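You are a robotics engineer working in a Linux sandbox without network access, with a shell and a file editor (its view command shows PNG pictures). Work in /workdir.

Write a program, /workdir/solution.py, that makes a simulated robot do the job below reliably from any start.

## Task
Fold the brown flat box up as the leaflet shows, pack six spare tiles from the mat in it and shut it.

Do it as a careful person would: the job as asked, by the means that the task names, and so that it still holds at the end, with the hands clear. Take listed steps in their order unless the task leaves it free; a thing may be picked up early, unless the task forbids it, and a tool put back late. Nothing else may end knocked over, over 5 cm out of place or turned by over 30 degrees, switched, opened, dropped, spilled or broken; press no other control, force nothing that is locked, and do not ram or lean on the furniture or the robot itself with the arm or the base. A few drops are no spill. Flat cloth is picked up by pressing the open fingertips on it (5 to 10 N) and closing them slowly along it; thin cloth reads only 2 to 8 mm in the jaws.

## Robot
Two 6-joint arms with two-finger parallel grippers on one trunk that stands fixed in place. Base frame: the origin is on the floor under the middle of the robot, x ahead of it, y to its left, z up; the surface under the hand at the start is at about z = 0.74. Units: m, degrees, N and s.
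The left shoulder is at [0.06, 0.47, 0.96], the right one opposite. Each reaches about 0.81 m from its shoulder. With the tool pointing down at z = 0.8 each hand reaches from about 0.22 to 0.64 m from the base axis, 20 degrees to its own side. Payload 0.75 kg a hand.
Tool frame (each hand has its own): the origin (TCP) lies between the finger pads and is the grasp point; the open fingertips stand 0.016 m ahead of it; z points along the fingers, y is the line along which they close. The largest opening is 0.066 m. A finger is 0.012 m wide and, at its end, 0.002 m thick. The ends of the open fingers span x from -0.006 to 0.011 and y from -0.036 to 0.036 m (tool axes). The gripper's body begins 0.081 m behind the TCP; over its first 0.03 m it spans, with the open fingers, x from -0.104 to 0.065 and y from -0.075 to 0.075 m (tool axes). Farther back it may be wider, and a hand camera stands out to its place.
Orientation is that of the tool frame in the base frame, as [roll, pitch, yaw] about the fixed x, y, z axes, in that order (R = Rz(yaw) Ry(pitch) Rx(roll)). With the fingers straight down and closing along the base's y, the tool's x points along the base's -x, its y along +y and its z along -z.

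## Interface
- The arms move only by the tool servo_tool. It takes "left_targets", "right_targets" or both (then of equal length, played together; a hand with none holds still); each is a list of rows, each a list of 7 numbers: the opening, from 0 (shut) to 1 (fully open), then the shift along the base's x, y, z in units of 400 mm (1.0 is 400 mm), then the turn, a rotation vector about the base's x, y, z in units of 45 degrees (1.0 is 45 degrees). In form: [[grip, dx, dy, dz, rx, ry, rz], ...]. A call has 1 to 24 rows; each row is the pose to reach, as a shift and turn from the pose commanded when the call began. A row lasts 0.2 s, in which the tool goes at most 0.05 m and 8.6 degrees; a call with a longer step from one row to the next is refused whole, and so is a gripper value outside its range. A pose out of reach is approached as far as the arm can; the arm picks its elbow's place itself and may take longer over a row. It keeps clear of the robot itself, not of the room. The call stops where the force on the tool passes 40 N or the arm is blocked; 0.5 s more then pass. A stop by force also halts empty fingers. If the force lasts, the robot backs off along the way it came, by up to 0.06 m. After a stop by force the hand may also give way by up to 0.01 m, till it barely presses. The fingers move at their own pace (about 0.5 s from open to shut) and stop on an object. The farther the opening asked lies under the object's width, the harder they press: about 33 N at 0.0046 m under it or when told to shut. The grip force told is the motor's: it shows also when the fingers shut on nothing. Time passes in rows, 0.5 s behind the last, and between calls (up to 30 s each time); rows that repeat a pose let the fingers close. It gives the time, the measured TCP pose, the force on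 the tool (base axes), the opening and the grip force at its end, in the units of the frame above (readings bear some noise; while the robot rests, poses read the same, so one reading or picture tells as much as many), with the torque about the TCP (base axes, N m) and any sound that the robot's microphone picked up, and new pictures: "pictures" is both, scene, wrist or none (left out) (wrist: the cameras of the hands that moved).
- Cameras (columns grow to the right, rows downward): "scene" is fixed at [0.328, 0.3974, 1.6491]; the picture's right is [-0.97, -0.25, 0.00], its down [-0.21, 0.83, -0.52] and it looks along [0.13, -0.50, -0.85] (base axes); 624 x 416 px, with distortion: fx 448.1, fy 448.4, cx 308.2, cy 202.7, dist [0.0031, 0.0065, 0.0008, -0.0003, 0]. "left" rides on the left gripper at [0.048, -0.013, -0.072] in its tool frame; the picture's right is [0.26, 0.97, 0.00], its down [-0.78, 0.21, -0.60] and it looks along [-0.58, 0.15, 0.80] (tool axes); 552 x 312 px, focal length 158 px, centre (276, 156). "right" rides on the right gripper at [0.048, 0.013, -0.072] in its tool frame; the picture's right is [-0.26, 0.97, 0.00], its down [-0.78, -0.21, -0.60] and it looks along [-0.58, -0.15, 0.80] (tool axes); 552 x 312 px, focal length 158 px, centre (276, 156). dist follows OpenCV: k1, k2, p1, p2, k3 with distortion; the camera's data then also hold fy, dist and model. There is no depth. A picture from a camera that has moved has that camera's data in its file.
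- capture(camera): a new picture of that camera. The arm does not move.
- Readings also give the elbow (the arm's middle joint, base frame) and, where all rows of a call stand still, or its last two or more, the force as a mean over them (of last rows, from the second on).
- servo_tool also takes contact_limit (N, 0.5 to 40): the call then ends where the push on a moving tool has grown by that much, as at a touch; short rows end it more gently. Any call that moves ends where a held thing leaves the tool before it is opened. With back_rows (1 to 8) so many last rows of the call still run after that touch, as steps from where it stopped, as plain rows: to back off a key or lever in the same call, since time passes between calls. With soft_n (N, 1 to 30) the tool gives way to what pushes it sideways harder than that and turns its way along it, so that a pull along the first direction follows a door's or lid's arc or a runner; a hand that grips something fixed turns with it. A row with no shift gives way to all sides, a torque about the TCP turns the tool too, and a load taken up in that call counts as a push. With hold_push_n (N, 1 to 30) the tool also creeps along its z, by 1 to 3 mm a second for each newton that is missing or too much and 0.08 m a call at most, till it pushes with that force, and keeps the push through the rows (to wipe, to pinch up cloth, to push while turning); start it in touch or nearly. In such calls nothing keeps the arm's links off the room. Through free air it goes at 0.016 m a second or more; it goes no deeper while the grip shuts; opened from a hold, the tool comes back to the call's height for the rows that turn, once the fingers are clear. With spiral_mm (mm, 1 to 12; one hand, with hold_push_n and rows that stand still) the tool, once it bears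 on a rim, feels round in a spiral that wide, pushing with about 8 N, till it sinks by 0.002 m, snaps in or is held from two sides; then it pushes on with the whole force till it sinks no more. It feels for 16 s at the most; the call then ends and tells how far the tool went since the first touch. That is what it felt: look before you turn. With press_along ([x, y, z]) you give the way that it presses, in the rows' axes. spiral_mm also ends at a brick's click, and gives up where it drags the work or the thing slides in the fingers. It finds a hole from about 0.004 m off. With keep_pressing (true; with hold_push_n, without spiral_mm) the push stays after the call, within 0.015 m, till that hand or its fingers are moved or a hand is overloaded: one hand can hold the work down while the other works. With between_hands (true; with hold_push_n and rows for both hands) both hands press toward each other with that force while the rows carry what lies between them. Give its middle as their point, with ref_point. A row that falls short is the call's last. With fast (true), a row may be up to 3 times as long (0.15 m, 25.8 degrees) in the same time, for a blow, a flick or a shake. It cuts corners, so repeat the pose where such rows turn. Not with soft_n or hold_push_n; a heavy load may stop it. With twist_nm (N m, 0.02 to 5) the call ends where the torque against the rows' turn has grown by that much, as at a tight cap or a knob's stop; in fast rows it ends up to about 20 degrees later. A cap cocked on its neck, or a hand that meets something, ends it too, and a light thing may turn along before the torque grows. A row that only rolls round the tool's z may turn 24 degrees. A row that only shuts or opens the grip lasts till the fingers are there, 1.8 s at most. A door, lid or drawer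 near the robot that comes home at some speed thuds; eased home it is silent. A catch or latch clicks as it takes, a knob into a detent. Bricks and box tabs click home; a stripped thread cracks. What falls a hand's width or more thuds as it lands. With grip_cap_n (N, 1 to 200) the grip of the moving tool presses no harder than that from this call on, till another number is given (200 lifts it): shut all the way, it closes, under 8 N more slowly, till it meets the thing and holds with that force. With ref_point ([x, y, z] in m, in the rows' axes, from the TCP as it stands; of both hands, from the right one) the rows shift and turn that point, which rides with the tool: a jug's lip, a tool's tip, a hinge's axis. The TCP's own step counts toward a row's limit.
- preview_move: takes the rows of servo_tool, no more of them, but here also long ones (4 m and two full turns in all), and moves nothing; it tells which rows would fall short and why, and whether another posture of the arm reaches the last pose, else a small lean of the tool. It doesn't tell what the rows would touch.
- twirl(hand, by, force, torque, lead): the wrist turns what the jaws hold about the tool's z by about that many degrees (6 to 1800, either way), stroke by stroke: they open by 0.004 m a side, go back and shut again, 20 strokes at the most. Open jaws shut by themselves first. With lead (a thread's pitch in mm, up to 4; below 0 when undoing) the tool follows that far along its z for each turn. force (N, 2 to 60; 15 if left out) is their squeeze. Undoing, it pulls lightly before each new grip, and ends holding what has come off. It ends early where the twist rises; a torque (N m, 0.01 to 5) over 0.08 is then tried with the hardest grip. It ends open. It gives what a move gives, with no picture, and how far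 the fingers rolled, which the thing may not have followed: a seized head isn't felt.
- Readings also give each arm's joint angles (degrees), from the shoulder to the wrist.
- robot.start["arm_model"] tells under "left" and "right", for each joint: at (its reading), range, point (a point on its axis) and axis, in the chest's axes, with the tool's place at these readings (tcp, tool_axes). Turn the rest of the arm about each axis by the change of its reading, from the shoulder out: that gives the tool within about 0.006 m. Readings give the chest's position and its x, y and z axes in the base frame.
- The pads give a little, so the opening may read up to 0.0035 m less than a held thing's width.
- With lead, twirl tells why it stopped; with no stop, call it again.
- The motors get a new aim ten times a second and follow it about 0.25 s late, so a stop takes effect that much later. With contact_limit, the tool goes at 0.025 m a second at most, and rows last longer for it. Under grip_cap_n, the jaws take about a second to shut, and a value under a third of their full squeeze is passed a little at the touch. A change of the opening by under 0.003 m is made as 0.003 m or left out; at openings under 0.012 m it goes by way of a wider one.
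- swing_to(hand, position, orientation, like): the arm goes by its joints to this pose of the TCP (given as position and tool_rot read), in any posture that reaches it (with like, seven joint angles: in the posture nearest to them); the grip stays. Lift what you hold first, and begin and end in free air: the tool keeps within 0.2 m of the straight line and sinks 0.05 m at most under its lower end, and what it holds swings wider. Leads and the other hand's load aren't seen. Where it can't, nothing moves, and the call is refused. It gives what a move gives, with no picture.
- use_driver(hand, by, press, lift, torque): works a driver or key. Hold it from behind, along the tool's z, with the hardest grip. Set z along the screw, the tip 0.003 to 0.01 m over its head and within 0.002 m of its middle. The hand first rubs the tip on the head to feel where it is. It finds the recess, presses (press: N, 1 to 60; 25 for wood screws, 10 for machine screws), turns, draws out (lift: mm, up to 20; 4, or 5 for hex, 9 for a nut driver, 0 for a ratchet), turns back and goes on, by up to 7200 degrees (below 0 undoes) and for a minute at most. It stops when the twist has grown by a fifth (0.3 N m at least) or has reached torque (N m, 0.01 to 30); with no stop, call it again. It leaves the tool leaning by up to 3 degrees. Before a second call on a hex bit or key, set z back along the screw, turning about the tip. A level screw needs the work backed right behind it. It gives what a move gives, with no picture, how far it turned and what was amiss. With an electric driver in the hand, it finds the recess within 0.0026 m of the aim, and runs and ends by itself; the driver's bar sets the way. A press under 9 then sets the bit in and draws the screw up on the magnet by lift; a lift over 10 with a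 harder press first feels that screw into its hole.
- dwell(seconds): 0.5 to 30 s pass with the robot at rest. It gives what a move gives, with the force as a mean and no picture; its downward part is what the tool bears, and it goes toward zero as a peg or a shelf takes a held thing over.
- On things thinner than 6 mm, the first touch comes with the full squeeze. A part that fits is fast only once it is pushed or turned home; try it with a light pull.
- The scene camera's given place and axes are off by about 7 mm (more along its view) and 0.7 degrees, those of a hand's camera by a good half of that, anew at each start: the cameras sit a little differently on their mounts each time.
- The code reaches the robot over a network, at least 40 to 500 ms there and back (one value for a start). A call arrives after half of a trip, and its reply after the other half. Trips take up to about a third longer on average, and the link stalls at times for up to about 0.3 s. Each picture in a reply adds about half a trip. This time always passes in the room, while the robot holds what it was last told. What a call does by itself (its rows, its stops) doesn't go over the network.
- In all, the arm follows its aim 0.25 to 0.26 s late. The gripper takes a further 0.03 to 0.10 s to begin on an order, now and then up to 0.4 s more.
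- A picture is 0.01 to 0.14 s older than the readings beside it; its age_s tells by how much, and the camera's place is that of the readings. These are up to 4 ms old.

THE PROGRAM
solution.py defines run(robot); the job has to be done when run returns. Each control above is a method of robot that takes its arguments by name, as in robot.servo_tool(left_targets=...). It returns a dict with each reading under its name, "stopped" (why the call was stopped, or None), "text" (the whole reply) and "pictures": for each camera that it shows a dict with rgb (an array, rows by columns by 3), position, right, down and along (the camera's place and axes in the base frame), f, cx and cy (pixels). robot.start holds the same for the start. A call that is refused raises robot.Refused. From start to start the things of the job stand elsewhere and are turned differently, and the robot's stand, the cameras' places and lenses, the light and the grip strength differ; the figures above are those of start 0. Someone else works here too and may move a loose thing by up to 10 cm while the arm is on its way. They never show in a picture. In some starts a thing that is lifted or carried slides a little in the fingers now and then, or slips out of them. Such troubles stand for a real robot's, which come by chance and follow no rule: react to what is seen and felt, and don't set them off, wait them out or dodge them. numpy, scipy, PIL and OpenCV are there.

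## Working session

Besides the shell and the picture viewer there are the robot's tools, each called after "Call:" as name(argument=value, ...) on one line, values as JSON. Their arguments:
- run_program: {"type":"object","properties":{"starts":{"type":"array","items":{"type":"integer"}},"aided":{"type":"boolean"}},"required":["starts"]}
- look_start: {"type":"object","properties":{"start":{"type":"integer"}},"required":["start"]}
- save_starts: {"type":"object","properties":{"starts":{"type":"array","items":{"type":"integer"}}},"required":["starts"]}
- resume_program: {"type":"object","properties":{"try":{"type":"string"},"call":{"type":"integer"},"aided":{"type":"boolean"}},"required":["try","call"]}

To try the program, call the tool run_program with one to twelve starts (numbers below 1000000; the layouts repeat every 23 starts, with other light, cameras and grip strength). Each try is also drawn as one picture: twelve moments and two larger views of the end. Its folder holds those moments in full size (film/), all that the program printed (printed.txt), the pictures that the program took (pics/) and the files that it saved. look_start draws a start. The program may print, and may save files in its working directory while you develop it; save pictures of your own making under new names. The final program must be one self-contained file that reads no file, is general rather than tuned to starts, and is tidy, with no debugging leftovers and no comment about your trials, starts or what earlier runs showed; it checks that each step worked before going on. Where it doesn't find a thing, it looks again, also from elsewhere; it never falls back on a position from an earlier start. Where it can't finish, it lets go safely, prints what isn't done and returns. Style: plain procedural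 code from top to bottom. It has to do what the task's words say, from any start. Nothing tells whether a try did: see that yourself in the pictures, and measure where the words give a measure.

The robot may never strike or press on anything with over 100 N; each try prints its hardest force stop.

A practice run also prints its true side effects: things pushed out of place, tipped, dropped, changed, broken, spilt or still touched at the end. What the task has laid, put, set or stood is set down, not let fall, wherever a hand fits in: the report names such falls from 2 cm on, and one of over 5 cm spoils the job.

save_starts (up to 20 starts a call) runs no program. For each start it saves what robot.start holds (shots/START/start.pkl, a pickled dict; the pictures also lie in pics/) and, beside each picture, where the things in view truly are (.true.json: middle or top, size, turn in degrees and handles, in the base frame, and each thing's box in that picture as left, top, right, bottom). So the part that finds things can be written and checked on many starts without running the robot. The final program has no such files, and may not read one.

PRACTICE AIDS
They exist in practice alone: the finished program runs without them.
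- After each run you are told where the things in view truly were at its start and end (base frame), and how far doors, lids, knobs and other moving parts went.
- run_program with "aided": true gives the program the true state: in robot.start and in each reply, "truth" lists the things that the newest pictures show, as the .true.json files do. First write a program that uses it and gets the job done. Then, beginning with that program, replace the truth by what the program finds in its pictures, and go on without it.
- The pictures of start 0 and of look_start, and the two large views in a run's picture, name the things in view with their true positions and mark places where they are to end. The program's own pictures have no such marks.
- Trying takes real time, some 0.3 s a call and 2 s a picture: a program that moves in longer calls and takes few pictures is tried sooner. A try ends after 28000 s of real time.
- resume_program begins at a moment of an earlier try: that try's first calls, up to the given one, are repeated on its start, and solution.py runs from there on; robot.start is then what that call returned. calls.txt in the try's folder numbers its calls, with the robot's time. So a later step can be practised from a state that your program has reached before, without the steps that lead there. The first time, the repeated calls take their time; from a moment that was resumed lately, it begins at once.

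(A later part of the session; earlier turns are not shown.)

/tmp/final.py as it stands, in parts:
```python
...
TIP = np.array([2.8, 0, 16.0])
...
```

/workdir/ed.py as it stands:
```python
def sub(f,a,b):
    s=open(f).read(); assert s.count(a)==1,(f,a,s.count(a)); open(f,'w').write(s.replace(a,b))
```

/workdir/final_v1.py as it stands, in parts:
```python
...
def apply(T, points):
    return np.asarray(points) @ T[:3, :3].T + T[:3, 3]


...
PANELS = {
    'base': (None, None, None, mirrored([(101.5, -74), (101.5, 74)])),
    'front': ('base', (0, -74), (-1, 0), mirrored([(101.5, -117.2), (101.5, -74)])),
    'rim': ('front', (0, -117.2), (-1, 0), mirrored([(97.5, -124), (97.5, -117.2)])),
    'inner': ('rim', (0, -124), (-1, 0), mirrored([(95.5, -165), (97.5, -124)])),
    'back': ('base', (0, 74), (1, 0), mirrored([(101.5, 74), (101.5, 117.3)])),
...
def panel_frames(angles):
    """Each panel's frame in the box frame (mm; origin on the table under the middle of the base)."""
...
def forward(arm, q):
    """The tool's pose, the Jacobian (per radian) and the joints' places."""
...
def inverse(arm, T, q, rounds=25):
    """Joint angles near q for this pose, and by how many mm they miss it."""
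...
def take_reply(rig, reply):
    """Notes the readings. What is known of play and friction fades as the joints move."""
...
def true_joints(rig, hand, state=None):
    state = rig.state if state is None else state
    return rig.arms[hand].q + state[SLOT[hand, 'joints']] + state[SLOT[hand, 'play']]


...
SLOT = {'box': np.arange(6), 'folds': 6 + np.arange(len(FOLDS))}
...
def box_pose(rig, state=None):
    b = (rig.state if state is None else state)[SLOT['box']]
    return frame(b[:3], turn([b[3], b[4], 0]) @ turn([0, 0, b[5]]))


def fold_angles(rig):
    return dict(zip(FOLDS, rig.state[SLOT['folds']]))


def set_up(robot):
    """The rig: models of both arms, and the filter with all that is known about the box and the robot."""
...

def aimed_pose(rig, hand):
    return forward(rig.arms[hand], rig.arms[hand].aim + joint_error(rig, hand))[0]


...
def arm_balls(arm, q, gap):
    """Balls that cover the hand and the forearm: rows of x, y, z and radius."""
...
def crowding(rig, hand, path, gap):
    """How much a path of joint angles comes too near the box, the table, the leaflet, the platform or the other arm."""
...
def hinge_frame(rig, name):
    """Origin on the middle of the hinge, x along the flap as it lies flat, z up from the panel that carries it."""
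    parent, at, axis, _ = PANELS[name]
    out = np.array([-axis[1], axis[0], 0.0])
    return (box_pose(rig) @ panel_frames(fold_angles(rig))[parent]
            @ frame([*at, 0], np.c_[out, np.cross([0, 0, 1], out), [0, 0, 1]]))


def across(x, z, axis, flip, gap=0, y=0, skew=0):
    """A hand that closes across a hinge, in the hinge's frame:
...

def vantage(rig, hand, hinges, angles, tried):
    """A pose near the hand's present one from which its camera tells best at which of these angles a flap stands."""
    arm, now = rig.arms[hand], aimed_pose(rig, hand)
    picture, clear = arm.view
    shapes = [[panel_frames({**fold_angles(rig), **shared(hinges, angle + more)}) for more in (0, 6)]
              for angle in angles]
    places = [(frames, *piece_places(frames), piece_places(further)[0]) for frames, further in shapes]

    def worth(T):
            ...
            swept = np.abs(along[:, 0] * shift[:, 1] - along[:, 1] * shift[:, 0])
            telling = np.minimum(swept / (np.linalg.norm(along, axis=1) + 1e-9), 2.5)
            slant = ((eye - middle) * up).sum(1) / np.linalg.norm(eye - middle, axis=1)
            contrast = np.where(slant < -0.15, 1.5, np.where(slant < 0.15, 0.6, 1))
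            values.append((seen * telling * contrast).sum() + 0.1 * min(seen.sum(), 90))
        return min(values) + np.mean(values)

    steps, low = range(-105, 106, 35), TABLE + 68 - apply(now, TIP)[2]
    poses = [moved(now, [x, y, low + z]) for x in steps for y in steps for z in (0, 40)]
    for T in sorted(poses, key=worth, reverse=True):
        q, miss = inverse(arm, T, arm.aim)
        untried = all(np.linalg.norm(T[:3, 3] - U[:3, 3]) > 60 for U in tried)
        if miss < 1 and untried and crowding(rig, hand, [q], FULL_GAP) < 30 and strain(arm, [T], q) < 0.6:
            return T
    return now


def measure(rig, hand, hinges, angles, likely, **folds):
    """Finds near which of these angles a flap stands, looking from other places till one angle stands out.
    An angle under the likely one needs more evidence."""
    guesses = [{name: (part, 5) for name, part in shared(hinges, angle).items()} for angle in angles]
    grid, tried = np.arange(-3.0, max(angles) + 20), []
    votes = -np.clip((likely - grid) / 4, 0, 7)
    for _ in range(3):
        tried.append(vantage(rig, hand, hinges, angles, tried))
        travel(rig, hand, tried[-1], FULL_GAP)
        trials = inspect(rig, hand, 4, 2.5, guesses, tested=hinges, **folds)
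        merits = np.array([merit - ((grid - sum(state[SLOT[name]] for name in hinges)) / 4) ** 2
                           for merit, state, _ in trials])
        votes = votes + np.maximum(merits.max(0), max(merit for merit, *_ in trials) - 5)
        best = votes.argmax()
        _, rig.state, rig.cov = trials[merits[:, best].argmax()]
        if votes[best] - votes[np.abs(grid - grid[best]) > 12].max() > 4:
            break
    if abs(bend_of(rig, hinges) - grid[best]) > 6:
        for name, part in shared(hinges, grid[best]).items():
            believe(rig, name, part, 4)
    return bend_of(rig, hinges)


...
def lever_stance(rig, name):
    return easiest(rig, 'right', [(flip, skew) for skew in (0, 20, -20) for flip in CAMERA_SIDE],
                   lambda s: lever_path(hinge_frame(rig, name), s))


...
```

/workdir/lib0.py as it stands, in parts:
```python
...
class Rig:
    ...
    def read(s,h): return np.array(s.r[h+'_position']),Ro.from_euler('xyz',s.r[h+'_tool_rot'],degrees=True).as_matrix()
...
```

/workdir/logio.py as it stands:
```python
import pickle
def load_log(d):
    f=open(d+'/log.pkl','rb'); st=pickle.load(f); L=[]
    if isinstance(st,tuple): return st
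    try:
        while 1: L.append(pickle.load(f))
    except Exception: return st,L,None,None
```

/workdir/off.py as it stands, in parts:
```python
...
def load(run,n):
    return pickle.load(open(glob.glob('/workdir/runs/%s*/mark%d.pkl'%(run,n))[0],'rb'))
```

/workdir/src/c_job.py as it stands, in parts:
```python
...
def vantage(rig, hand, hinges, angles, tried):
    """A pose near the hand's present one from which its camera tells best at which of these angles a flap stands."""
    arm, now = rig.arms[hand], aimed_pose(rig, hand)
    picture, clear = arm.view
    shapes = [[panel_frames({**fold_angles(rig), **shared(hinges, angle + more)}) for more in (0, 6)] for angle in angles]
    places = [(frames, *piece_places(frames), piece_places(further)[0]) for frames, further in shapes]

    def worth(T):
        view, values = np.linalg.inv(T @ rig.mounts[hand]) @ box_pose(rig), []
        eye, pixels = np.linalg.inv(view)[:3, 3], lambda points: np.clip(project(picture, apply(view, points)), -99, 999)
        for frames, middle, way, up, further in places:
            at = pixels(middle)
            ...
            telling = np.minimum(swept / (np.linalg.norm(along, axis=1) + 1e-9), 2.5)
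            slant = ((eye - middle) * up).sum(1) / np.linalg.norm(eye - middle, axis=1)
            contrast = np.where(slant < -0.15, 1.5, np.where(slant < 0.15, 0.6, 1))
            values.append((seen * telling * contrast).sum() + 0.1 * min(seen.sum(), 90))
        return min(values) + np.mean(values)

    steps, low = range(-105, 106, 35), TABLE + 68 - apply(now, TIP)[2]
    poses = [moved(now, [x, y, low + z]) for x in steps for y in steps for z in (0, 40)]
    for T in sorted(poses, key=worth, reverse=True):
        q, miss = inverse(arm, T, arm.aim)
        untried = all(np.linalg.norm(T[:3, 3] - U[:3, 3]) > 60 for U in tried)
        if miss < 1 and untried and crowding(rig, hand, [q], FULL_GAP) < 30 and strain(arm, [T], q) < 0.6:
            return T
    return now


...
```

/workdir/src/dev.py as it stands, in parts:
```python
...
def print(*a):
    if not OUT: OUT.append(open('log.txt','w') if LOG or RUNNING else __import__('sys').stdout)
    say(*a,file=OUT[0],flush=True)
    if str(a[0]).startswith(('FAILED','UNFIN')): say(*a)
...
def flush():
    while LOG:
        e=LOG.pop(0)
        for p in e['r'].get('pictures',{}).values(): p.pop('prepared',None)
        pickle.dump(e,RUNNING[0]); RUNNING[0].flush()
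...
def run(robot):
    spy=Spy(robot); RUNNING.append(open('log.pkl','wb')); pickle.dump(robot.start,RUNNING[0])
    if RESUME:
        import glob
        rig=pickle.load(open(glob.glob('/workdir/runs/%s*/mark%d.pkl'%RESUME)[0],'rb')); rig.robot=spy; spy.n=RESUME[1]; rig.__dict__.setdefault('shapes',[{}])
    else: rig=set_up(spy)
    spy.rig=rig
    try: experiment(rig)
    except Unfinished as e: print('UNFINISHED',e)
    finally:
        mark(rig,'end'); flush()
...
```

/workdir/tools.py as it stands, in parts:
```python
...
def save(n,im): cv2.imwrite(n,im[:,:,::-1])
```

```bash
cd /workdir; cat > shirt3.py <<'E'
import glob,sys,re,importlib.util
import numpy as np
from logio import load_log
sp=importlib.util.spec_from_file_location('S','final_v1.py'); S=importlib.util.module_from_spec(sp); sp.loader.exec_module(S)
from types import SimpleNamespace
from scipy.spatial import cKDTree
u,v=np.meshgrid(np.linspace(0,2*np.pi,90),np.linspace(0,np.pi/2,30))
C=np.array([512+22,-618-2,740.]); AX=np.array([112,105,144.])
dome=cKDTree(C+AX*np.c_[(np.cos(u)*np.cos(v)).ravel(),(np.sin(u)*np.cos(v)).ravel(),np.sin(v).ravel()])
def clear(b):
    d=dome.query(b[:,:3])[0]*np.where((((b[:,:3]-C)/AX)**2).sum(1)<1,-1,1)-b[:,3]
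    return d.min(),d.argmin()
for d in sys.argv[1:]:
    st,L,_,_=load_log(d)
    rig=S.set_up(SimpleNamespace(start=st))
    marks=[(int(m.group(1)),m.group(2)) for m in re.finditer(r'(\d+) STEP (\d+ [a-z ]+?) t\d',open(d+'/log.txt').read())]
    best={}
    for i,e in enumerate(L):
        rig.state=e['state'].copy(); S.take_reply(rig,e['r'])
        arm=rig.arms['right']; q=S.true_joints(rig,'right',e['state'])
        c,k=clear(S.arm_balls(arm,q,arm.gap))
        step=[m[1] for m in marks if m[0]<e['n']][-1] if marks else '?'
        look=e['name']=='capture' and 'guesses' in e and len(e['guesses'])>3
        nxt=i+1<len(L) and any(x['name']=='capture' and len(x.get('guesses',[]))>3 for x in L[i+1:i+4])
        key=step,'look' if look or nxt else 'work'
        if key not in best or c<best[key][0]: best[key]=c,e['n'],k,S.apply(S.forward(arm,q)[0],S.TIP).round()
        pts=np.vstack([S.apply(S.box_pose(rig,e['state'])@T,np.pad(S.PANELS[n][3],((0,0),(0,1)))) for n,T in S.panel_frames(S.fold_angles(rig)).items()])
        c,k=clear(np.c_[pts,np.zeros(len(pts))]); key=step,'card'
        if key not in best or c<best[key][0]: best[key]=c,e['n'],k,pts[k].round()
    print(d)
    for k,v in best.items():
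        if v[0]<45: print('   ',k,'%.0f'%v[0],*v[1:])
E
grep STEP runs/096_start120/log.txt | head -3; python3 shirt3.py runs/096_start120 runs/096_start128 runs/096_start135 runs/095_start112 runs/096_start116 runs/096_start137
```

```text
MARK 0 STEP 0 finding the blank t0
MARK 14 STEP 1 raising the right side t20
MARK 85 STEP 2 raising the left side t138Traceback (most recent call last):
  File "/workdir/shirt3.py", line 19, in <module>
    rig.state=e['state'].copy(); S.take_reply(rig,e['r'])
                                 ~~~~~~~~~~~~^^^^^^^^^^^^
  File "/workdir/final_v1.py", line 384, in take_reply
    arm.read = read_pose(reply, hand)
               ~~~~~~~~~^^^^^^^^^^^^^
  File "/workdir/final_v1.py", line 375, in read_pose
    return frame(np.array(reply[hand + '_position']) / MM,
                          ~~~~~^^^^^^^^^^^^^^^^^^^^
KeyError: 'left_position'
```

```bash
cd /workdir; sed -i "s/        rig.state=e\['state'\].copy(); S.take_reply(rig,e\['r'\])/        rig.state=e['state'].copy()\n        if 'left_position' in e['r']: S.take_reply(rig,e['r'])/" shirt3.py; python3 shirt3.py runs/096_start120 runs/096_start128 runs/096_start135 runs/095_start112 runs/096_start116 runs/096_start137
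```

```text
runs/096_start120
    ('2 raising the left side', 'card') 21 133 25 [ 462. -514.  741.]
    ('3 folding the right ears in', 'card') 20 155 25 [ 460. -517.  741.]
    ('4 folding the left ears in', 'card') 26 230 25 [ 467. -506.  741.]
    ('5 raising the front wall', 'card') 22 306 25 [ 470. -508.  741.]
    ('6 creasing the rim', 'card') 36 349 25 [ 461. -498.  741.]
    ('7 rolling the front wall over', 'card') 30 367 25 [ 469. -500.  741.]
    ('10 raising the left wing', 'card') 45 560 25 [ 467. -485.  741.]
    ('11 raising the tuck flap', 'work') 45 587 5 [ 516. -419.  741.]
    ('11 raising the tuck flap', 'look') 19 602 3 [ 448. -489.  806.]
runs/096_start128
    ('2 raising the left side', 'card') 22 173 25 [ 464. -512.  742.]
    ('3 folding the right ears in', 'card') 19 196 25 [ 465. -515.  742.]
    ('4 folding the left ears in', 'card') 28 249 25 [ 461. -506.  742.]
    ('5 raising the front wall', 'card') 29 357 25 [ 466. -503.  742.]
    ('6 creasing the rim', 'card') 30 398 25 [ 469. -500.  742.]
    ('7 rolling the front wall over', 'card') 24 411 25 [ 479. -503.  742.]
    ('11 raising the tuck flap', 'look') -18 636 1 [ 474. -523.  807.]
    ('12 packing the tiles', 'card') 41 1024 25 [ 478. -486.  772.]
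    ('13 shutting the lid', 'card') 41 1025 25 [ 478. -486.  772.]
runs/096_start135
    ('1 raising the right side', 'card') 33 26 26 [ 492. -488.  741.]
    ('2 raising the left side', 'card') 24 95 25 [ 472. -506.  742.]
    ('3 folding the right ears in', 'card') 22 188 25 [ 470. -509.  742.]
    ('4 folding the left ears in', 'card') 23 245 25 [ 466. -510.  742.]
    ('5 raising the front wall', 'card') 24 259 25 [ 468. -507.  742.]
    ('6 creasing the rim', 'card') 26 359 25 [ 473. -503.  742.]
    ('7 rolling the front wall over', 'card') 20 370 25 [ 470. -511.  742.]
    ('11 raising the tuck flap', 'look') 26 620 3 [ 453. -479.  807.]
runs/095_start112
    ('1 raising the right side', 'card') 34 29 26 [ 470. -496.  741.]
    ('2 raising the left side', 'card') 23 94 25 [ 469. -508.  741.]
    ('3 folding the right ears in', 'card') 27 156 25 [ 455. -511.  742.]
    ('4 folding the left ears in', 'card') 22 224 25 [ 473. -506.  741.]
    ('5 raising the front wall', 'card') 14 306 25 [ 474. -516.  741.]
    ('6 creasing the rim', 'card') 37 356 25 [ 459. -498.  741.]
    ('7 rolling the front wall over', 'card') 34 372 25 [ 447. -508.  741.]
    ('9 raising the right wing', 'card') 44 467 25 [ 471. -483.  741.]
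    ('10 raising the left wing', 'card') 44 579 25 [ 469. -485.  741.]
    ('11 raising the tuck flap', 'look') 20 615 3 [ 446. -489.  806.]
runs/096_start116
    ('2 raising the left side', 'card') 20 119 25 [ 472. -510.  742.]
    ('3 folding the right ears in', 'card') 15 195 25 [ 472. -516.  742.]
    ('4 folding the left ears in', 'card') 16 225 25 [ 465. -519.  742.]
    ('5 raising the front wall', 'card') 11 330 25 [ 468. -523.  741.]
    ('6 creasing the rim', 'card') 34 372 25 [ 461. -500.  741.]
    ('7 rolling the front wall over', 'card') 28 388 25 [ 469. -502.  741.]
    ('11 raising the tuck flap', 'look') -18 609 1 [ 482. -519.  806.]
runs/096_start137
    ('2 raising the left side', 'card') 24 99 25 [ 471. -505.  741.]
    ('3 folding the right ears in', 'card') 22 187 25 [ 464. -512.  741.]
    ('4 folding the left ears in', 'card') 21 231 25 [ 471. -509.  741.]
    ('5 raising the front wall', 'card') 23 261 25 [ 477. -504.  741.]
    ('6 creasing the rim', 'card') 29 357 25 [ 463. -504.  741.]
    ('7 rolling the front wall over', 'card') 26 375 25 [ 463. -508.  741.]
    ('11 raising the tuck flap', 'work') 42 585 5 [ 505. -421.  741.]
```

```bash
cd /workdir; cat > vant.py <<'E'
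import glob,sys,re,importlib.util,inspect as I
import numpy as np
from logio import load_log
sp=importlib.util.spec_from_file_location('S','final_v1.py'); S=importlib.util.module_from_spec(sp); sp.loader.exec_module(S)
from types import SimpleNamespace
src=I.getsource(S.vantage).replace("    for T in sorted(poses","    return worth,poses\n    for T in sorted(poses").replace('for z in (0, 40)','for z in (0, 40, 95)')
exec(src,S.__dict__)
print(I.getsource(S.get_ready))
for d in sys.argv[1:]:
    st,L,_,_=load_log(d)
    rig=S.set_up(SimpleNamespace(start=st))
    marks=[(int(m.group(1)),m.group(2)) for m in re.finditer(r'(\d+) STEP (\d+) ',open(d+'/log.txt').read())]
    a=[m[0] for m in marks if m[1]=='11'][0]; b=[m[0] for m in marks if m[1]=='12'][0]
    import pickle
    rig=pickle.load(open(d+'/mark%d.pkl'%a,'rb')) if 0 else rig
    print(d,a,b)
    for e in L:
        if a<e['n']<=b and e['name']=='capture':
            p=e['r']['pictures'].get('right')
            if p is not None: print('  ',e['n'],len(e.get('guesses',[])),np.round(np.array(p['position'])*1000),e.get('truth',(0,{}))[1].get('tuck'),e['after'][S.SLOT['tuck']].round() if 'after' in e else '')
E
python3 vant.py runs/096_start120 runs/096_start128 runs/096_start137 runs/096_start116 runs/096_start135; ls runs/096_start120 | head -40 | tr '\n' ' '; sed -n '80,130p' src/dev.py; cat exp.py | head -50
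```

```text
def get_ready(rig):
    """Learns how the hand cameras sit and finds the blank."""
    for hand, arm in rig.arms.items():
        for x in (370, 440, 300):
            if arm.view is None:
                travel(rig, hand, frame([x, 260 if hand == 'left' else -300, 960], DOWN), FULL_GAP)
                picture = look(rig, hand)
                if see_fingers(rig, hand, picture):
                    clear = cv2.erode(clear_of_robot(picture).astype(np.uint8), np.ones((7, 7)), borderValue=0)
                    arm.view = {key: picture[key] for key in ('f', 'cx', 'cy')}, clear
        if arm.view is None:
            raise Unfinished('the %s camera does not show its fingers' % hand)
        park(rig, hand)
    find_box(rig, 300, 180)

runs/096_start120 576 626
   581 1 [ 483. -442.  898.] 0.1 0.0
   585 1 [ 478. -437.  847.] 0.1 0.0
   605 9 [ 404. -502.  895.] 31.7 33.0
   609 1 [ 468. -428.  848.] 31.7 32.0
   626 9 [ 396. -495.  895.] 72.4 75.0
runs/096_start128 609 662
   614 1 [ 471. -448.  895.] 0.1 0.0
   617 1 [ 467. -442.  846.] 0.1 0.0
   636 9 [ 428. -542.  893.] 33.1 32.0
   639 9 [ 322. -647.  894.] 33.1 5.0
   643 1 [ 466. -432.  848.] 33.1 29.0
   659 9 [ 426. -536.  895.] 70.9 69.0
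   662 9 [ 320. -639.  895.] 70.9 62.0
runs/096_start137 573 628
   578 1 [ 466. -441.  896.] 0.1 0.0
   583 1 [ 464. -435.  848.] 0.1 0.0
   601 9 [ 390. -466.  894.] 33.6 12.0
   605 9 [ 354. -500.  935.] 33.6 25.0
   609 9 [ 284. -606.  895.] 33.6 6.0
   613 1 [ 455. -428.  848.] 33.6 34.0
   628 9 [ 382. -463.  894.] 71.3 74.0
runs/096_start116 584 657
   589 1 [ 475. -437.  899.] 0.1 0.0
   592 1 [ 472. -433.  849.] 0.1 0.0
   611 9 [ 431. -532.  896.] 32.4 34.0
   616 1 [ 465. -421.  849.] 32.4 33.0
   630 9 [ 428. -524.  896.] 70.2 65.0
   633 9 [ 322. -627.  897.] 70.2 63.0
   638 1 [ 466. -416.  848.] 70.2 69.0
   654 9 [ 431. -524.  896.] 78.2 71.0
   657 9 [ 325. -627.  896.] 78.2 72.0
runs/096_start135 569 637
   573 1 [ 490. -441.  900.] 0.1 0.0
   577 1 [ 484. -438.  849.] 0.1 0.0
   597 9 [ 411. -468.  896.] 2.3 2.0
   599 9 [ 375. -504.  938.] 2.3 -1.0
   602 1 [ 480. -433.  848.] 2.3 -0.0
   620 9 [ 407. -500.  896.] 39.5 42.0
   624 1 [ 476. -426.  850.] 39.5 41.0
   637 9 [ 404. -461.  896.] 75.5 78.0
calls.txt film film.png log.pkl log.txt mark0.pkl mark1004.pkl mark1007.pkl mark1010.pkl mark1014.pkl mark1017.pkl mark1024.pkl mark1030.pkl mark1034.pkl mark127.pkl mark14.pkl mark151.pkl mark159.pkl mark182.pkl mark195.pkl mark199.pkl mark225.pkl mark240.pkl mark243.pkl mark25.pkl mark253.pkl mark280.pkl mark302.pkl mark311.pkl mark343.pkl mark348.pkl mark361.pkl mark373.pkl mark420.pkl mark430.pkl mark432.pkl mark435.pkl mark437.pkl mark439.pkl mark446.pkl def hinge(rig,name):
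    """frame: origin on the hinge's middle, x out along the flap when flat, z up, in the world"""
    parent,at,axis,_=PANELS[name]; out=np.array([-axis[1],axis[0],0.])
    return box_pose(rig)@panel_frames(fold_angles(rig))[parent]@frame([*at,0],np.c_[out,np.cross([0,0,1],out),[0,0,1]])
def hp(x,z,axis,flip,gap=0,y=0):
    """hand in hinge frame; axis = angle of the hand's back from the flat flap's direction; tip at gap/2 toward the inside"""
    a=np.radians(axis); return pose([x,y,z],[-np.cos(a),0,-np.sin(a)],flip*np.array([-np.sin(a),0,np.cos(a)]),TIP+[0,flip*gap/2,0])
def mark(rig,tag=''):
    r=rig.robot; rig.robot=None; pickle.dump(rig,open('mark%d.pkl'%r.n,'wb')); rig.robot=r; tag is None or print('MARK',r.n,tag)
def note(rig,h,tag=''):
    if tag not in ('lean','shut','deep','curled','tipped','pinched','rolled','gripped','lowered'): mark(rig,None)
    b,a=truth(rig); r=rig.reply; e=fold_angles(rig)
    print(rig.robot.n,'t%.0f'%r['t'],tag,'F',(rig.arms[h].force@box_pose(rig)[:3,:3]).round().astype(int),'gap %.1f/%.0f'%(rig.arms[h].gap,r[h+'_grasp_force']),'tip',tipof(rig,h).round().astype(int),
          ' '.join('%s=%.0f(%.0f)'%(k,v,e[k]) for k,v in a.items() if k in e and (abs(v)>1.5 or abs(e[k])>3) and (abs(v-SEEN.get(k,(0,0))[0])>2 or abs(e[k]-SEEN.get(k,(0,0))[1])>2)),
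          'box%s%+d t%s'%((np.array(b['centre'][:2])*1000-rig.state[:2]).round().astype(int),round((b['yaw']-rig.state[5]+180)%360-180),b['tilt']) if b else '')
    SEEN.update({k:(v,e[k]) for k,v in a.items() if k in e})
SEEN={}
def begin(rig):
    cheat(rig)
    for k in HANDS: see_fingers(rig,k,rig.robot.start['pictures'][k])
    park(rig,'left')
def tilenote(rig):
    B=np.linalg.inv(box_pose(rig)); T=[(*apply(B,np.array(t['centre'])*1000).round().astype(int).tolist(),t.get('tilt')) for t in LOG[-1]['r'].get('truth',[]) if 'tile' in t['name']]
    print(rig.robot.n,' slot ',len(rig.packed),'seen',[(*apply(B,[*t[:2],0])[:2].round().astype(int).tolist(),*'U'*int(t[3]==UPSET)) for t in rig.tiles],'true',[t for t in T if abs(t[0])<150 and abs(t[1])<120]); mark(rig,None)
def SABOTAGE(*a): pass
def SABOTAGE2(*a): pass
def look2(rig,cams=('scene',)):
    T={}
    for cam in cams:
        look(rig,cam); T.update({t['name']:t for t in LOG[-1]['r'].get('truth',[])})
    rig.reply={**rig.reply,'truth':list(T.values())}
def experiment(rig):
    steps(rig)
```

```bash
cd /workdir; cat > vant.py <<'E'
import glob,sys,re,importlib.util,inspect as I,pickle
import numpy as np
sp=importlib.util.spec_from_file_location('S','final_v1.py'); S=importlib.util.module_from_spec(sp); sp.loader.exec_module(S)
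exec(open('shirt3.py').read().split('from scipy')[1].split('for d in')[0].join(['from scipy','']))
src=open('final_v1.py').read(); src=src[src.index('def vantage'):src.index('def measure')]
src=src.replace("    for T in sorted(poses","    return worth,poses\n    for T in sorted(poses").replace('for z in (0, 40)','for z in (0, 40, 95)').replace('aimed_pose(rig, hand)','NOW')
exec(src,S.__dict__)
for d in sys.argv[1:]:
    marks=[(int(m.group(1)),m.group(2)) for m in re.finditer(r'(\d+) STEP (\d+) ',open(d+'/log.txt').read())]
    b=[m[0] for m in marks if m[1]=='12'][0]
    rig=pickle.load(open(d+'/mark%d.pkl'%b,'rb'))
    stance=S.lever_stance(rig,'tuck'); S.NOW=S.hinge_frame(rig,'tuck')@S.across(-24,55,90,stance[0],66)
    worth,poses=S.vantage(rig,'right',['tuck'],range(0,94,11),[])
    arm=rig.arms['right']; print(d,S.apply(S.NOW,S.TIP).round()); k=0
    for T in sorted(poses,key=worth,reverse=True)[:34]:
        q,miss=S.inverse(arm,T,arm.aim); tip=S.apply(T,S.TIP)
        print('   %.0f'%worth(T),tip.round(),'box',S.apply(np.linalg.inv(S.box_pose(rig)),tip).round(),'crowd %.0f'%S.crowding(rig,'right',[q],66),'shirt %.0f'%clear(S.arm_balls(arm,q,66))[0])
E
python3 vant.py runs/096_start120 runs/096_start128
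```

```text
runs/096_start120 [ 508. -407.  796.]
   47 [ 438. -477.  808.] box [ 97. 284.  68.] crowd 0 shirt 33
   47 [ 438. -512.  848.] box [117. 313. 108.] crowd 0 shirt 27
   47 [ 438. -512.  808.] box [117. 313.  68.] crowd 0 shirt 8
   47 [ 578. -512.  903.] box [  0. 390. 163.] crowd 1129 shirt 57
   46 [ 438. -442.  808.] box [ 78. 254.  68.] crowd 0 shirt 61
   46 [ 473. -512.  903.] box [ 88. 332. 163.] crowd 0 shirt 49
   45 [ 403. -477.  808.] box [126. 264.  68.] crowd 0 shirt 51
   45 [ 473. -477.  808.] box [ 68. 303.  68.] crowd 0 shirt 21
   45 [ 403. -442.  808.] box [107. 235.  68.] crowd 0 shirt 77
   45 [ 473. -512.  848.] box [ 88. 332. 108.] crowd 0 shirt 12
   45 [ 473. -512.  808.] box [ 88. 332.  68.] crowd 0 shirt -11
   44 [ 438. -477.  848.] box [ 97. 284. 108.] crowd 0 shirt 52
   44 [ 508. -477.  903.] box [ 39. 322. 163.] crowd 0 shirt 67
   44 [ 438. -407.  808.] box [ 58. 225.  68.] crowd 0 shirt 91
   44 [ 403. -442.  848.] box [107. 235. 108.] crowd 0 shirt 95
   44 [ 473. -477.  848.] box [ 68. 303. 108.] crowd 0 shirt 39
   44 [ 508. -477.  848.] box [ 39. 322. 108.] crowd 0 shirt 33
   44 [ 403. -477.  848.] box [126. 264. 108.] crowd 0 shirt 70
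   43 [ 543. -512.  903.] box [ 29. 371. 163.] crowd 0 shirt 46
   43 [ 438. -512.  903.] box [117. 313. 163.] crowd 0 shirt 62
   43 [ 403. -512.  808.] box [146. 293.  68.] crowd 0 shirt 30
   43 [ 403. -512.  848.] box [146. 293. 108.] crowd 0 shirt 50
   43 [ 473. -442.  808.] box [ 49. 274.  68.] crowd 0 shirt 51
   43 [ 438. -407.  848.] box [ 58. 225. 108.] crowd 0 shirt 108
   43 [ 508. -477.  808.] box [ 39. 322.  68.] crowd 0 shirt 16
   42 [ 473. -477.  903.] box [ 68. 303. 163.] crowd 0 shirt 72
   42 [ 438. -442.  848.] box [ 78. 254. 108.] crowd 0 shirt 79
   42 [ 473. -442.  848.] box [ 49. 274. 108.] crowd 0 shirt 69
   41 [ 578. -477.  903.] box [-19. 361. 163.] crowd 1129 shirt 78
   41 [ 473. -407.  808.] box [ 29. 245.  68.] crowd 0 shirt 82
   41 [ 508. -407.  903.] box [  0. 264. 163.] crowd 0 shirt 122
   41 [ 473. -442.  903.] box [ 49. 274. 163.] crowd 0 shirt 97
   41 [ 403. -407.  848.] box [ 87. 206. 108.] crowd 0 shirt 121
   41 [ 473. -372.  903.] box [ 10. 216. 163.] crowd 0 shirt 155
runs/096_start128 [ 508. -407.  797.]
   51 [ 473. -512.  808.] box [ 90. 329.  68.] crowd 0 shirt -10
   50 [ 438. -512.  808.] box [118. 309.  68.] crowd 0 shirt 8
   49 [ 438. -477.  808.] box [ 98. 281.  68.] crowd 0 shirt 33
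   49 [ 438. -512.  848.] box [118. 309. 108.] crowd 0 shirt 27
   49 [ 473. -512.  848.] box [ 90. 329. 108.] crowd 0 shirt 12
   48 [ 438. -442.  808.] box [ 77. 252.  68.] crowd 0 shirt 61
   48 [ 473. -477.  808.] box [ 69. 301.  68.] crowd 0 shirt 21
   46 [ 473. -512.  903.] box [ 90. 329. 163.] crowd 0 shirt 49
   45 [ 403. -442.  808.] box [106. 232.  68.] crowd 0 shirt 77
   45 [ 508. -477.  808.] box [ 41. 321.  68.] crowd 0 shirt 16
   45 [ 438. -477.  848.] box [ 98. 281. 108.] crowd 0 shirt 52
   45 [ 403. -477.  808.] box [126. 260.  68.] crowd 0 shirt 51
   44 [ 473. -477.  848.] box [ 69. 301. 108.] crowd 0 shirt 39
   44 [ 403. -442.  848.] box [106. 232. 108.] crowd 0 shirt 95
   44 [ 473. -442.  808.] box [ 49. 272.  68.] crowd 0 shirt 51
   43 [ 438. -407.  808.] box [ 57. 224.  68.] crowd 0 shirt 91
   43 [ 403. -512.  848.] box [146. 289. 108.] crowd 0 shirt 50
   43 [ 508. -477.  848.] box [ 41. 321. 108.] crowd 0 shirt 34
   43 [ 403. -477.  848.] box [126. 260. 108.] crowd 0 shirt 70
   42 [ 438. -407.  848.] box [ 57. 224. 108.] crowd 0 shirt 108
   42 [ 473. -407.  808.] box [ 28. 244.  68.] crowd 0 shirt 83
   42 [ 438. -512.  903.] box [118. 309. 163.] crowd 0 shirt 62
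   42 [ 438. -442.  848.] box [ 77. 252. 108.] crowd 0 shirt 79
   42 [ 473. -442.  848.] box [ 49. 272. 108.] crowd 0 shirt 69
   42 [ 403. -512.  808.] box [146. 289.  68.] crowd 0 shirt 30
   42 [ 508. -477.  903.] box [ 41. 321. 163.] crowd 0 shirt 67
   41 [ 473. -477.  903.] box [ 69. 301. 163.] crowd 0 shirt 72
   40 [ 438. -477.  903.] box [ 98. 281. 163.] crowd 0 shirt 83
   40 [ 473. -372.  903.] box [  8. 215. 163.] crowd 0 shirt 155
   40 [ 403. -477.  903.] box [126. 260. 163.] crowd 0 shirt 99
   39 [ 473. -442.  903.] box [ 49. 272. 163.] crowd 0 shirt 98
   39 [ 438. -407.  903.] box [ 57. 224. 163.] crowd 0 shirt 134
   39 [ 438. -442.  903.] box [ 77. 252. 163.] crowd 0 shirt 107
   39 [ 613. -512.  903.] box [-24. 411. 163.] crowd 4510 shirt 74
```

```bash
cd /workdir; for d in runs/097_*; do echo "== $d: $(ls $d/pics/*_scene.png | xargs -n1 basename | sort -n | tr '\n' ' ')"; done
python3 - <<'E'
import glob,os
from PIL import Image, ImageDraw
ims=[]
n=lambda f:int(os.path.basename(f).split('_')[0])
for d in sorted(glob.glob('runs/097_start*')):
    for f in sorted(glob.glob(d+'/pics/*_scene.png'),key=n):
        if n(f)>30:
            im=Image.open(f).convert('RGB').resize((468,312)); ImageDraw.Draw(im).text((4,300),d[-3:]+' '+os.path.basename(f),fill=(255,255,0)); ims.append(im)
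print(len(ims))
W=Image.new('RGB',(468*4,312*((len(ims)+3)//4)))
for i,im in enumerate(ims): W.paste(im,(468*(i%4),312*(i//4)))
W.save('/tmp/a.png')
E
```

```text
== runs/097_start122: 000_scene.png 013_scene.png 021_scene.png 109_scene.png 169_scene.png 170_scene.png 183_scene.png 187_scene.png 188_scene.png 305_scene.png 352_scene.png 399_scene.png 571_scene.png 
== runs/097_start200: 000_scene.png 017_scene.png 024_scene.png 122_scene.png 123_scene.png 201_scene.png 259_scene.png 306_scene.png 
== runs/097_start201: 000_scene.png 013_scene.png 019_scene.png 155_scene.png 156_scene.png 222_scene.png 273_scene.png 316_scene.png 
== runs/097_start202: 000_scene.png 015_scene.png 022_scene.png 124_scene.png 125_scene.png 200_scene.png 256_scene.png 304_scene.png 
== runs/097_start203: 000_scene.png 014_scene.png 022_scene.png 119_scene.png 220_scene.png 293_scene.png 353_scene.png 
== runs/097_start204: 000_scene.png 015_scene.png 022_scene.png 129_scene.png 225_scene.png 286_scene.png 333_scene.png 
== runs/097_start205: 000_scene.png 013_scene.png 021_scene.png 093_scene.png 165_scene.png 224_scene.png 271_scene.png 
== runs/097_start206: 000_scene.png 018_scene.png 026_scene.png 101_scene.png 168_scene.png 211_scene.png 268_scene.png 
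== runs/097_start207: 000_scene.png 015_scene.png 021_scene.png 101_scene.png 174_scene.png 231_scene.png 278_scene.png 983_scene.png 
== runs/097_start208: 000_scene.png 016_scene.png 023_scene.png 111_scene.png 180_scene.png 222_scene.png 276_scene.png 
== runs/097_start209: 000_scene.png 017_scene.png 025_scene.png 191_scene.png 192_scene.png 283_scene.png 327_scene.png 383_scene.png 
== runs/097_start210: 000_scene.png 016_scene.png 022_scene.png 116_scene.png 185_scene.png 236_scene.png 294_scene.png 
59
```

View /tmp/a.png

```text
read_image /tmp/a.png failed: ret.returncode=1, ret.stderr=b'convert: the picture is 1872x4680 pixels; each side may be at most 4096\n'
```

```bash
cd /workdir; grep -n "'scene'" solution.py | cut -c1-150; python3 - <<'E'
import glob,os
from PIL import Image, ImageDraw
ims=[]
n=lambda f:int(os.path.basename(f).split('_')[0])
d='runs/097_start122'
for f in sorted(glob.glob(d+'/pics/*.png'),key=n):
    if 99<n(f)<=126 or 144<n(f)<=190 or 530<n(f)<=575:
        im=Image.open(f).convert('RGB').resize((370,210)); ImageDraw.Draw(im).text((4,198),os.path.basename(f),fill=(255,255,0)); ims.append(im)
print(len(ims))
W=Image.new('RGB',(370*5,210*((len(ims)+4)//5)))
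for i,im in enumerate(ims): W.paste(im,(370*(i%5),210*(i//5)))
W.save('/tmp/a.png')
E
```

```text
408:for _key in [(_h, _k) for _h in HANDS for _k in ('joints', 'play', 'mount')] + [('scene', 'mount')]:
447:    size = SLOT['scene', 'mount'][-1] + 1
465:    rig.mounts['scene'] = camera_frame(start['pictures']['scene'])
466:    believe(rig, ('scene', 'mount'), 0, [7, 7, 12, 0.6, 0.6, 0.6])
478:    return mount if camera == 'scene' else true_pose(rig, camera, state) @ mount
551:    own = [SLOT[camera, part] for part in (('mount',) if camera == 'scene' else ('joints', 'play', 'mount'))]
1002:    scene = look(rig, 'scene')
1003:    spots = likely_spots(rig, 'scene', scene, middle, reach, yaws) + [rig.state[SLOT['box']][[0, 1, 5]]]
1010:        if best_of(rig, guesses, {'right': above, 'scene': scene}):
1068:    picture, xs, ys = look(rig, 'scene'), np.arange(240, 600, 4.0), np.arange(-100, 60, 4.0)
1069:    top = from_above(rig, 'scene', picture, redness(picture), xs, ys, MAT_TOP)
24
```

View /tmp/a.png

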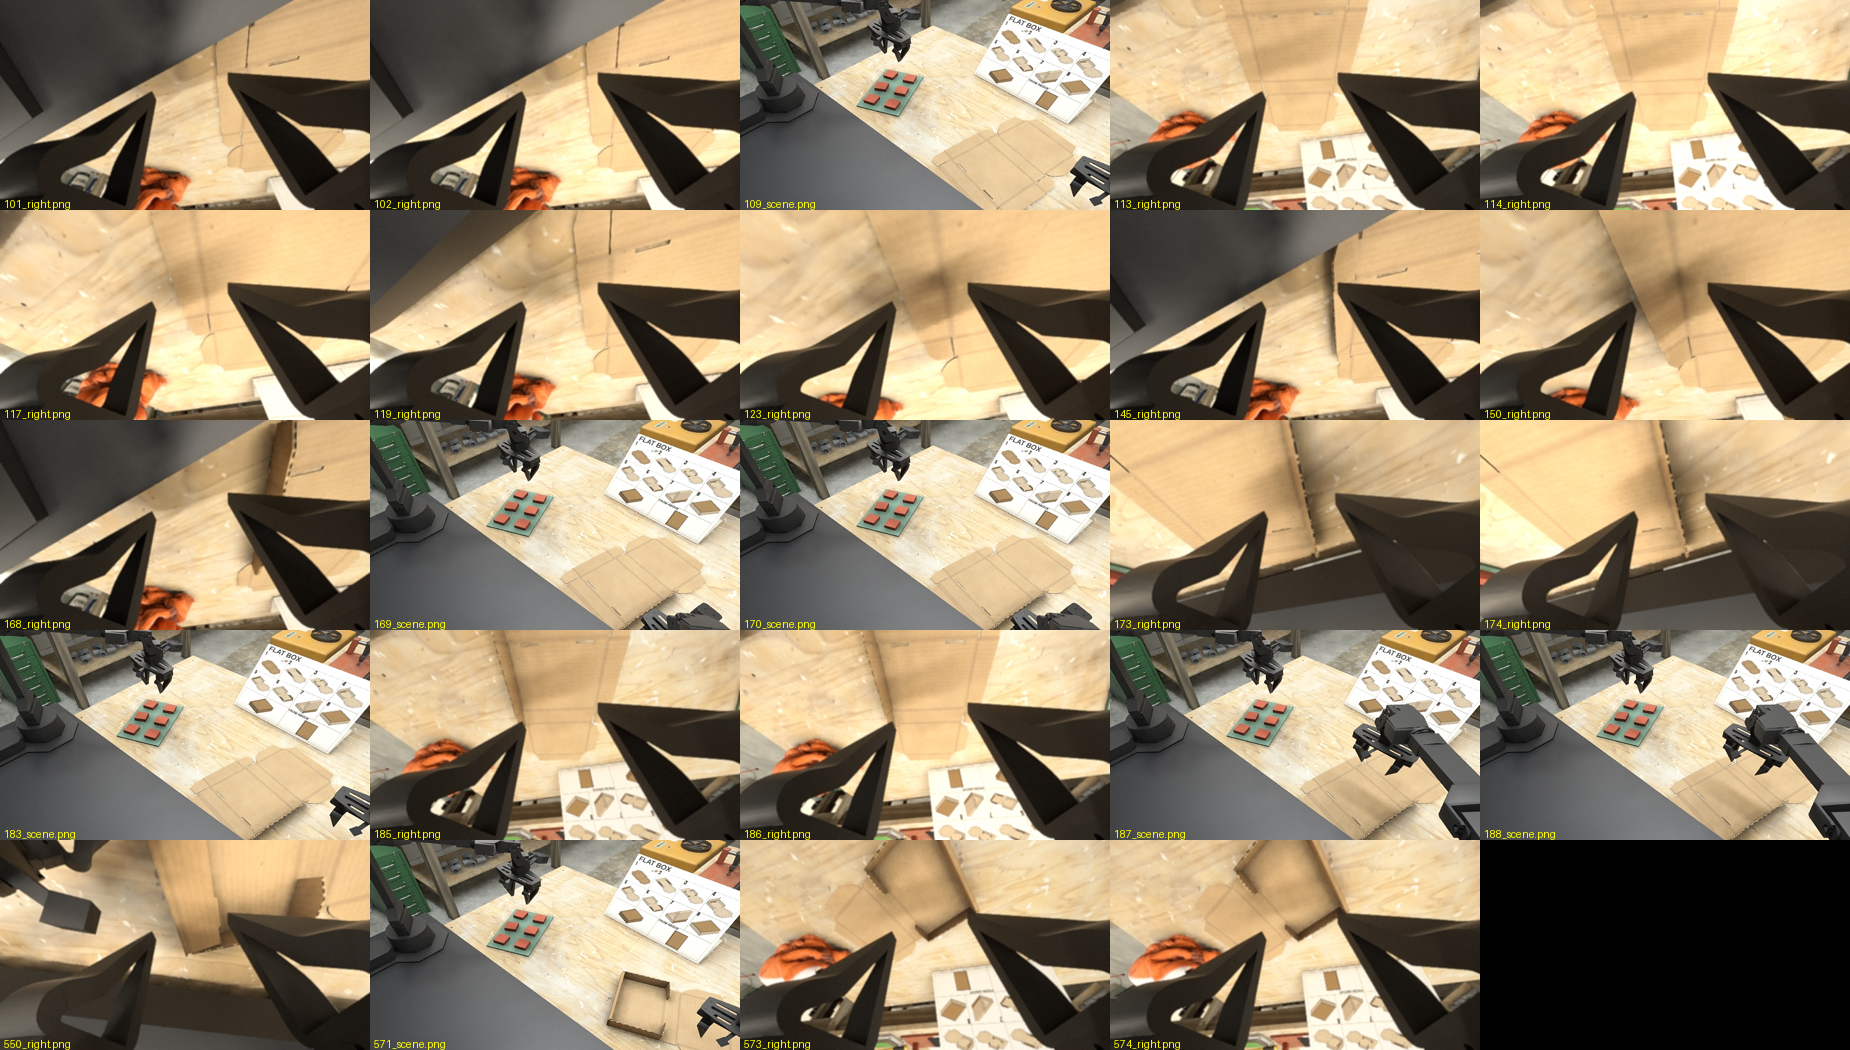

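```bash
cd /workdir; python3 - <<'E'
from ed import sub
sub('src/c_job.py','''    """A pose near the hand's present one from which its camera tells best at which of these angles a flap stands."""
''','''    """A pose near the hand's present one from which its camera tells best at which of these angles a flap stands.
    It does not lie past the lid's end, where other things may stand."""
''')
sub('src/c_job.py','''    for T in sorted(poses, key=worth, reverse=True):
        q, miss = inverse(arm, T, arm.aim)
''','''    poses = [T for T in poses if apply(np.linalg.inv(box_pose(rig)) @ T, TIP)[1] < 270]
    for T in sorted(poses, key=worth, reverse=True):
        q, miss = inverse(arm, T, arm.aim)
''')
E
python3 final.py final_v2.py; diff final_v1.py final_v2.py; cmp solution.py final_v1.py; cp final_v2.py solution.py; python3 -c "import solution"
```

```text
2064 lines
939c939,940
<     """A pose near the hand's present one from which its camera tells best at which of these angles a flap stands."""
---
>     """A pose near the hand's present one from which its camera tells best at which of these angles a flap stands.
>     It does not lie past the lid's end, where other things may stand."""
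962a964
>     poses = [T for T in poses if apply(np.linalg.inv(box_pose(rig)) @ T, TIP)[1] < 270]
```

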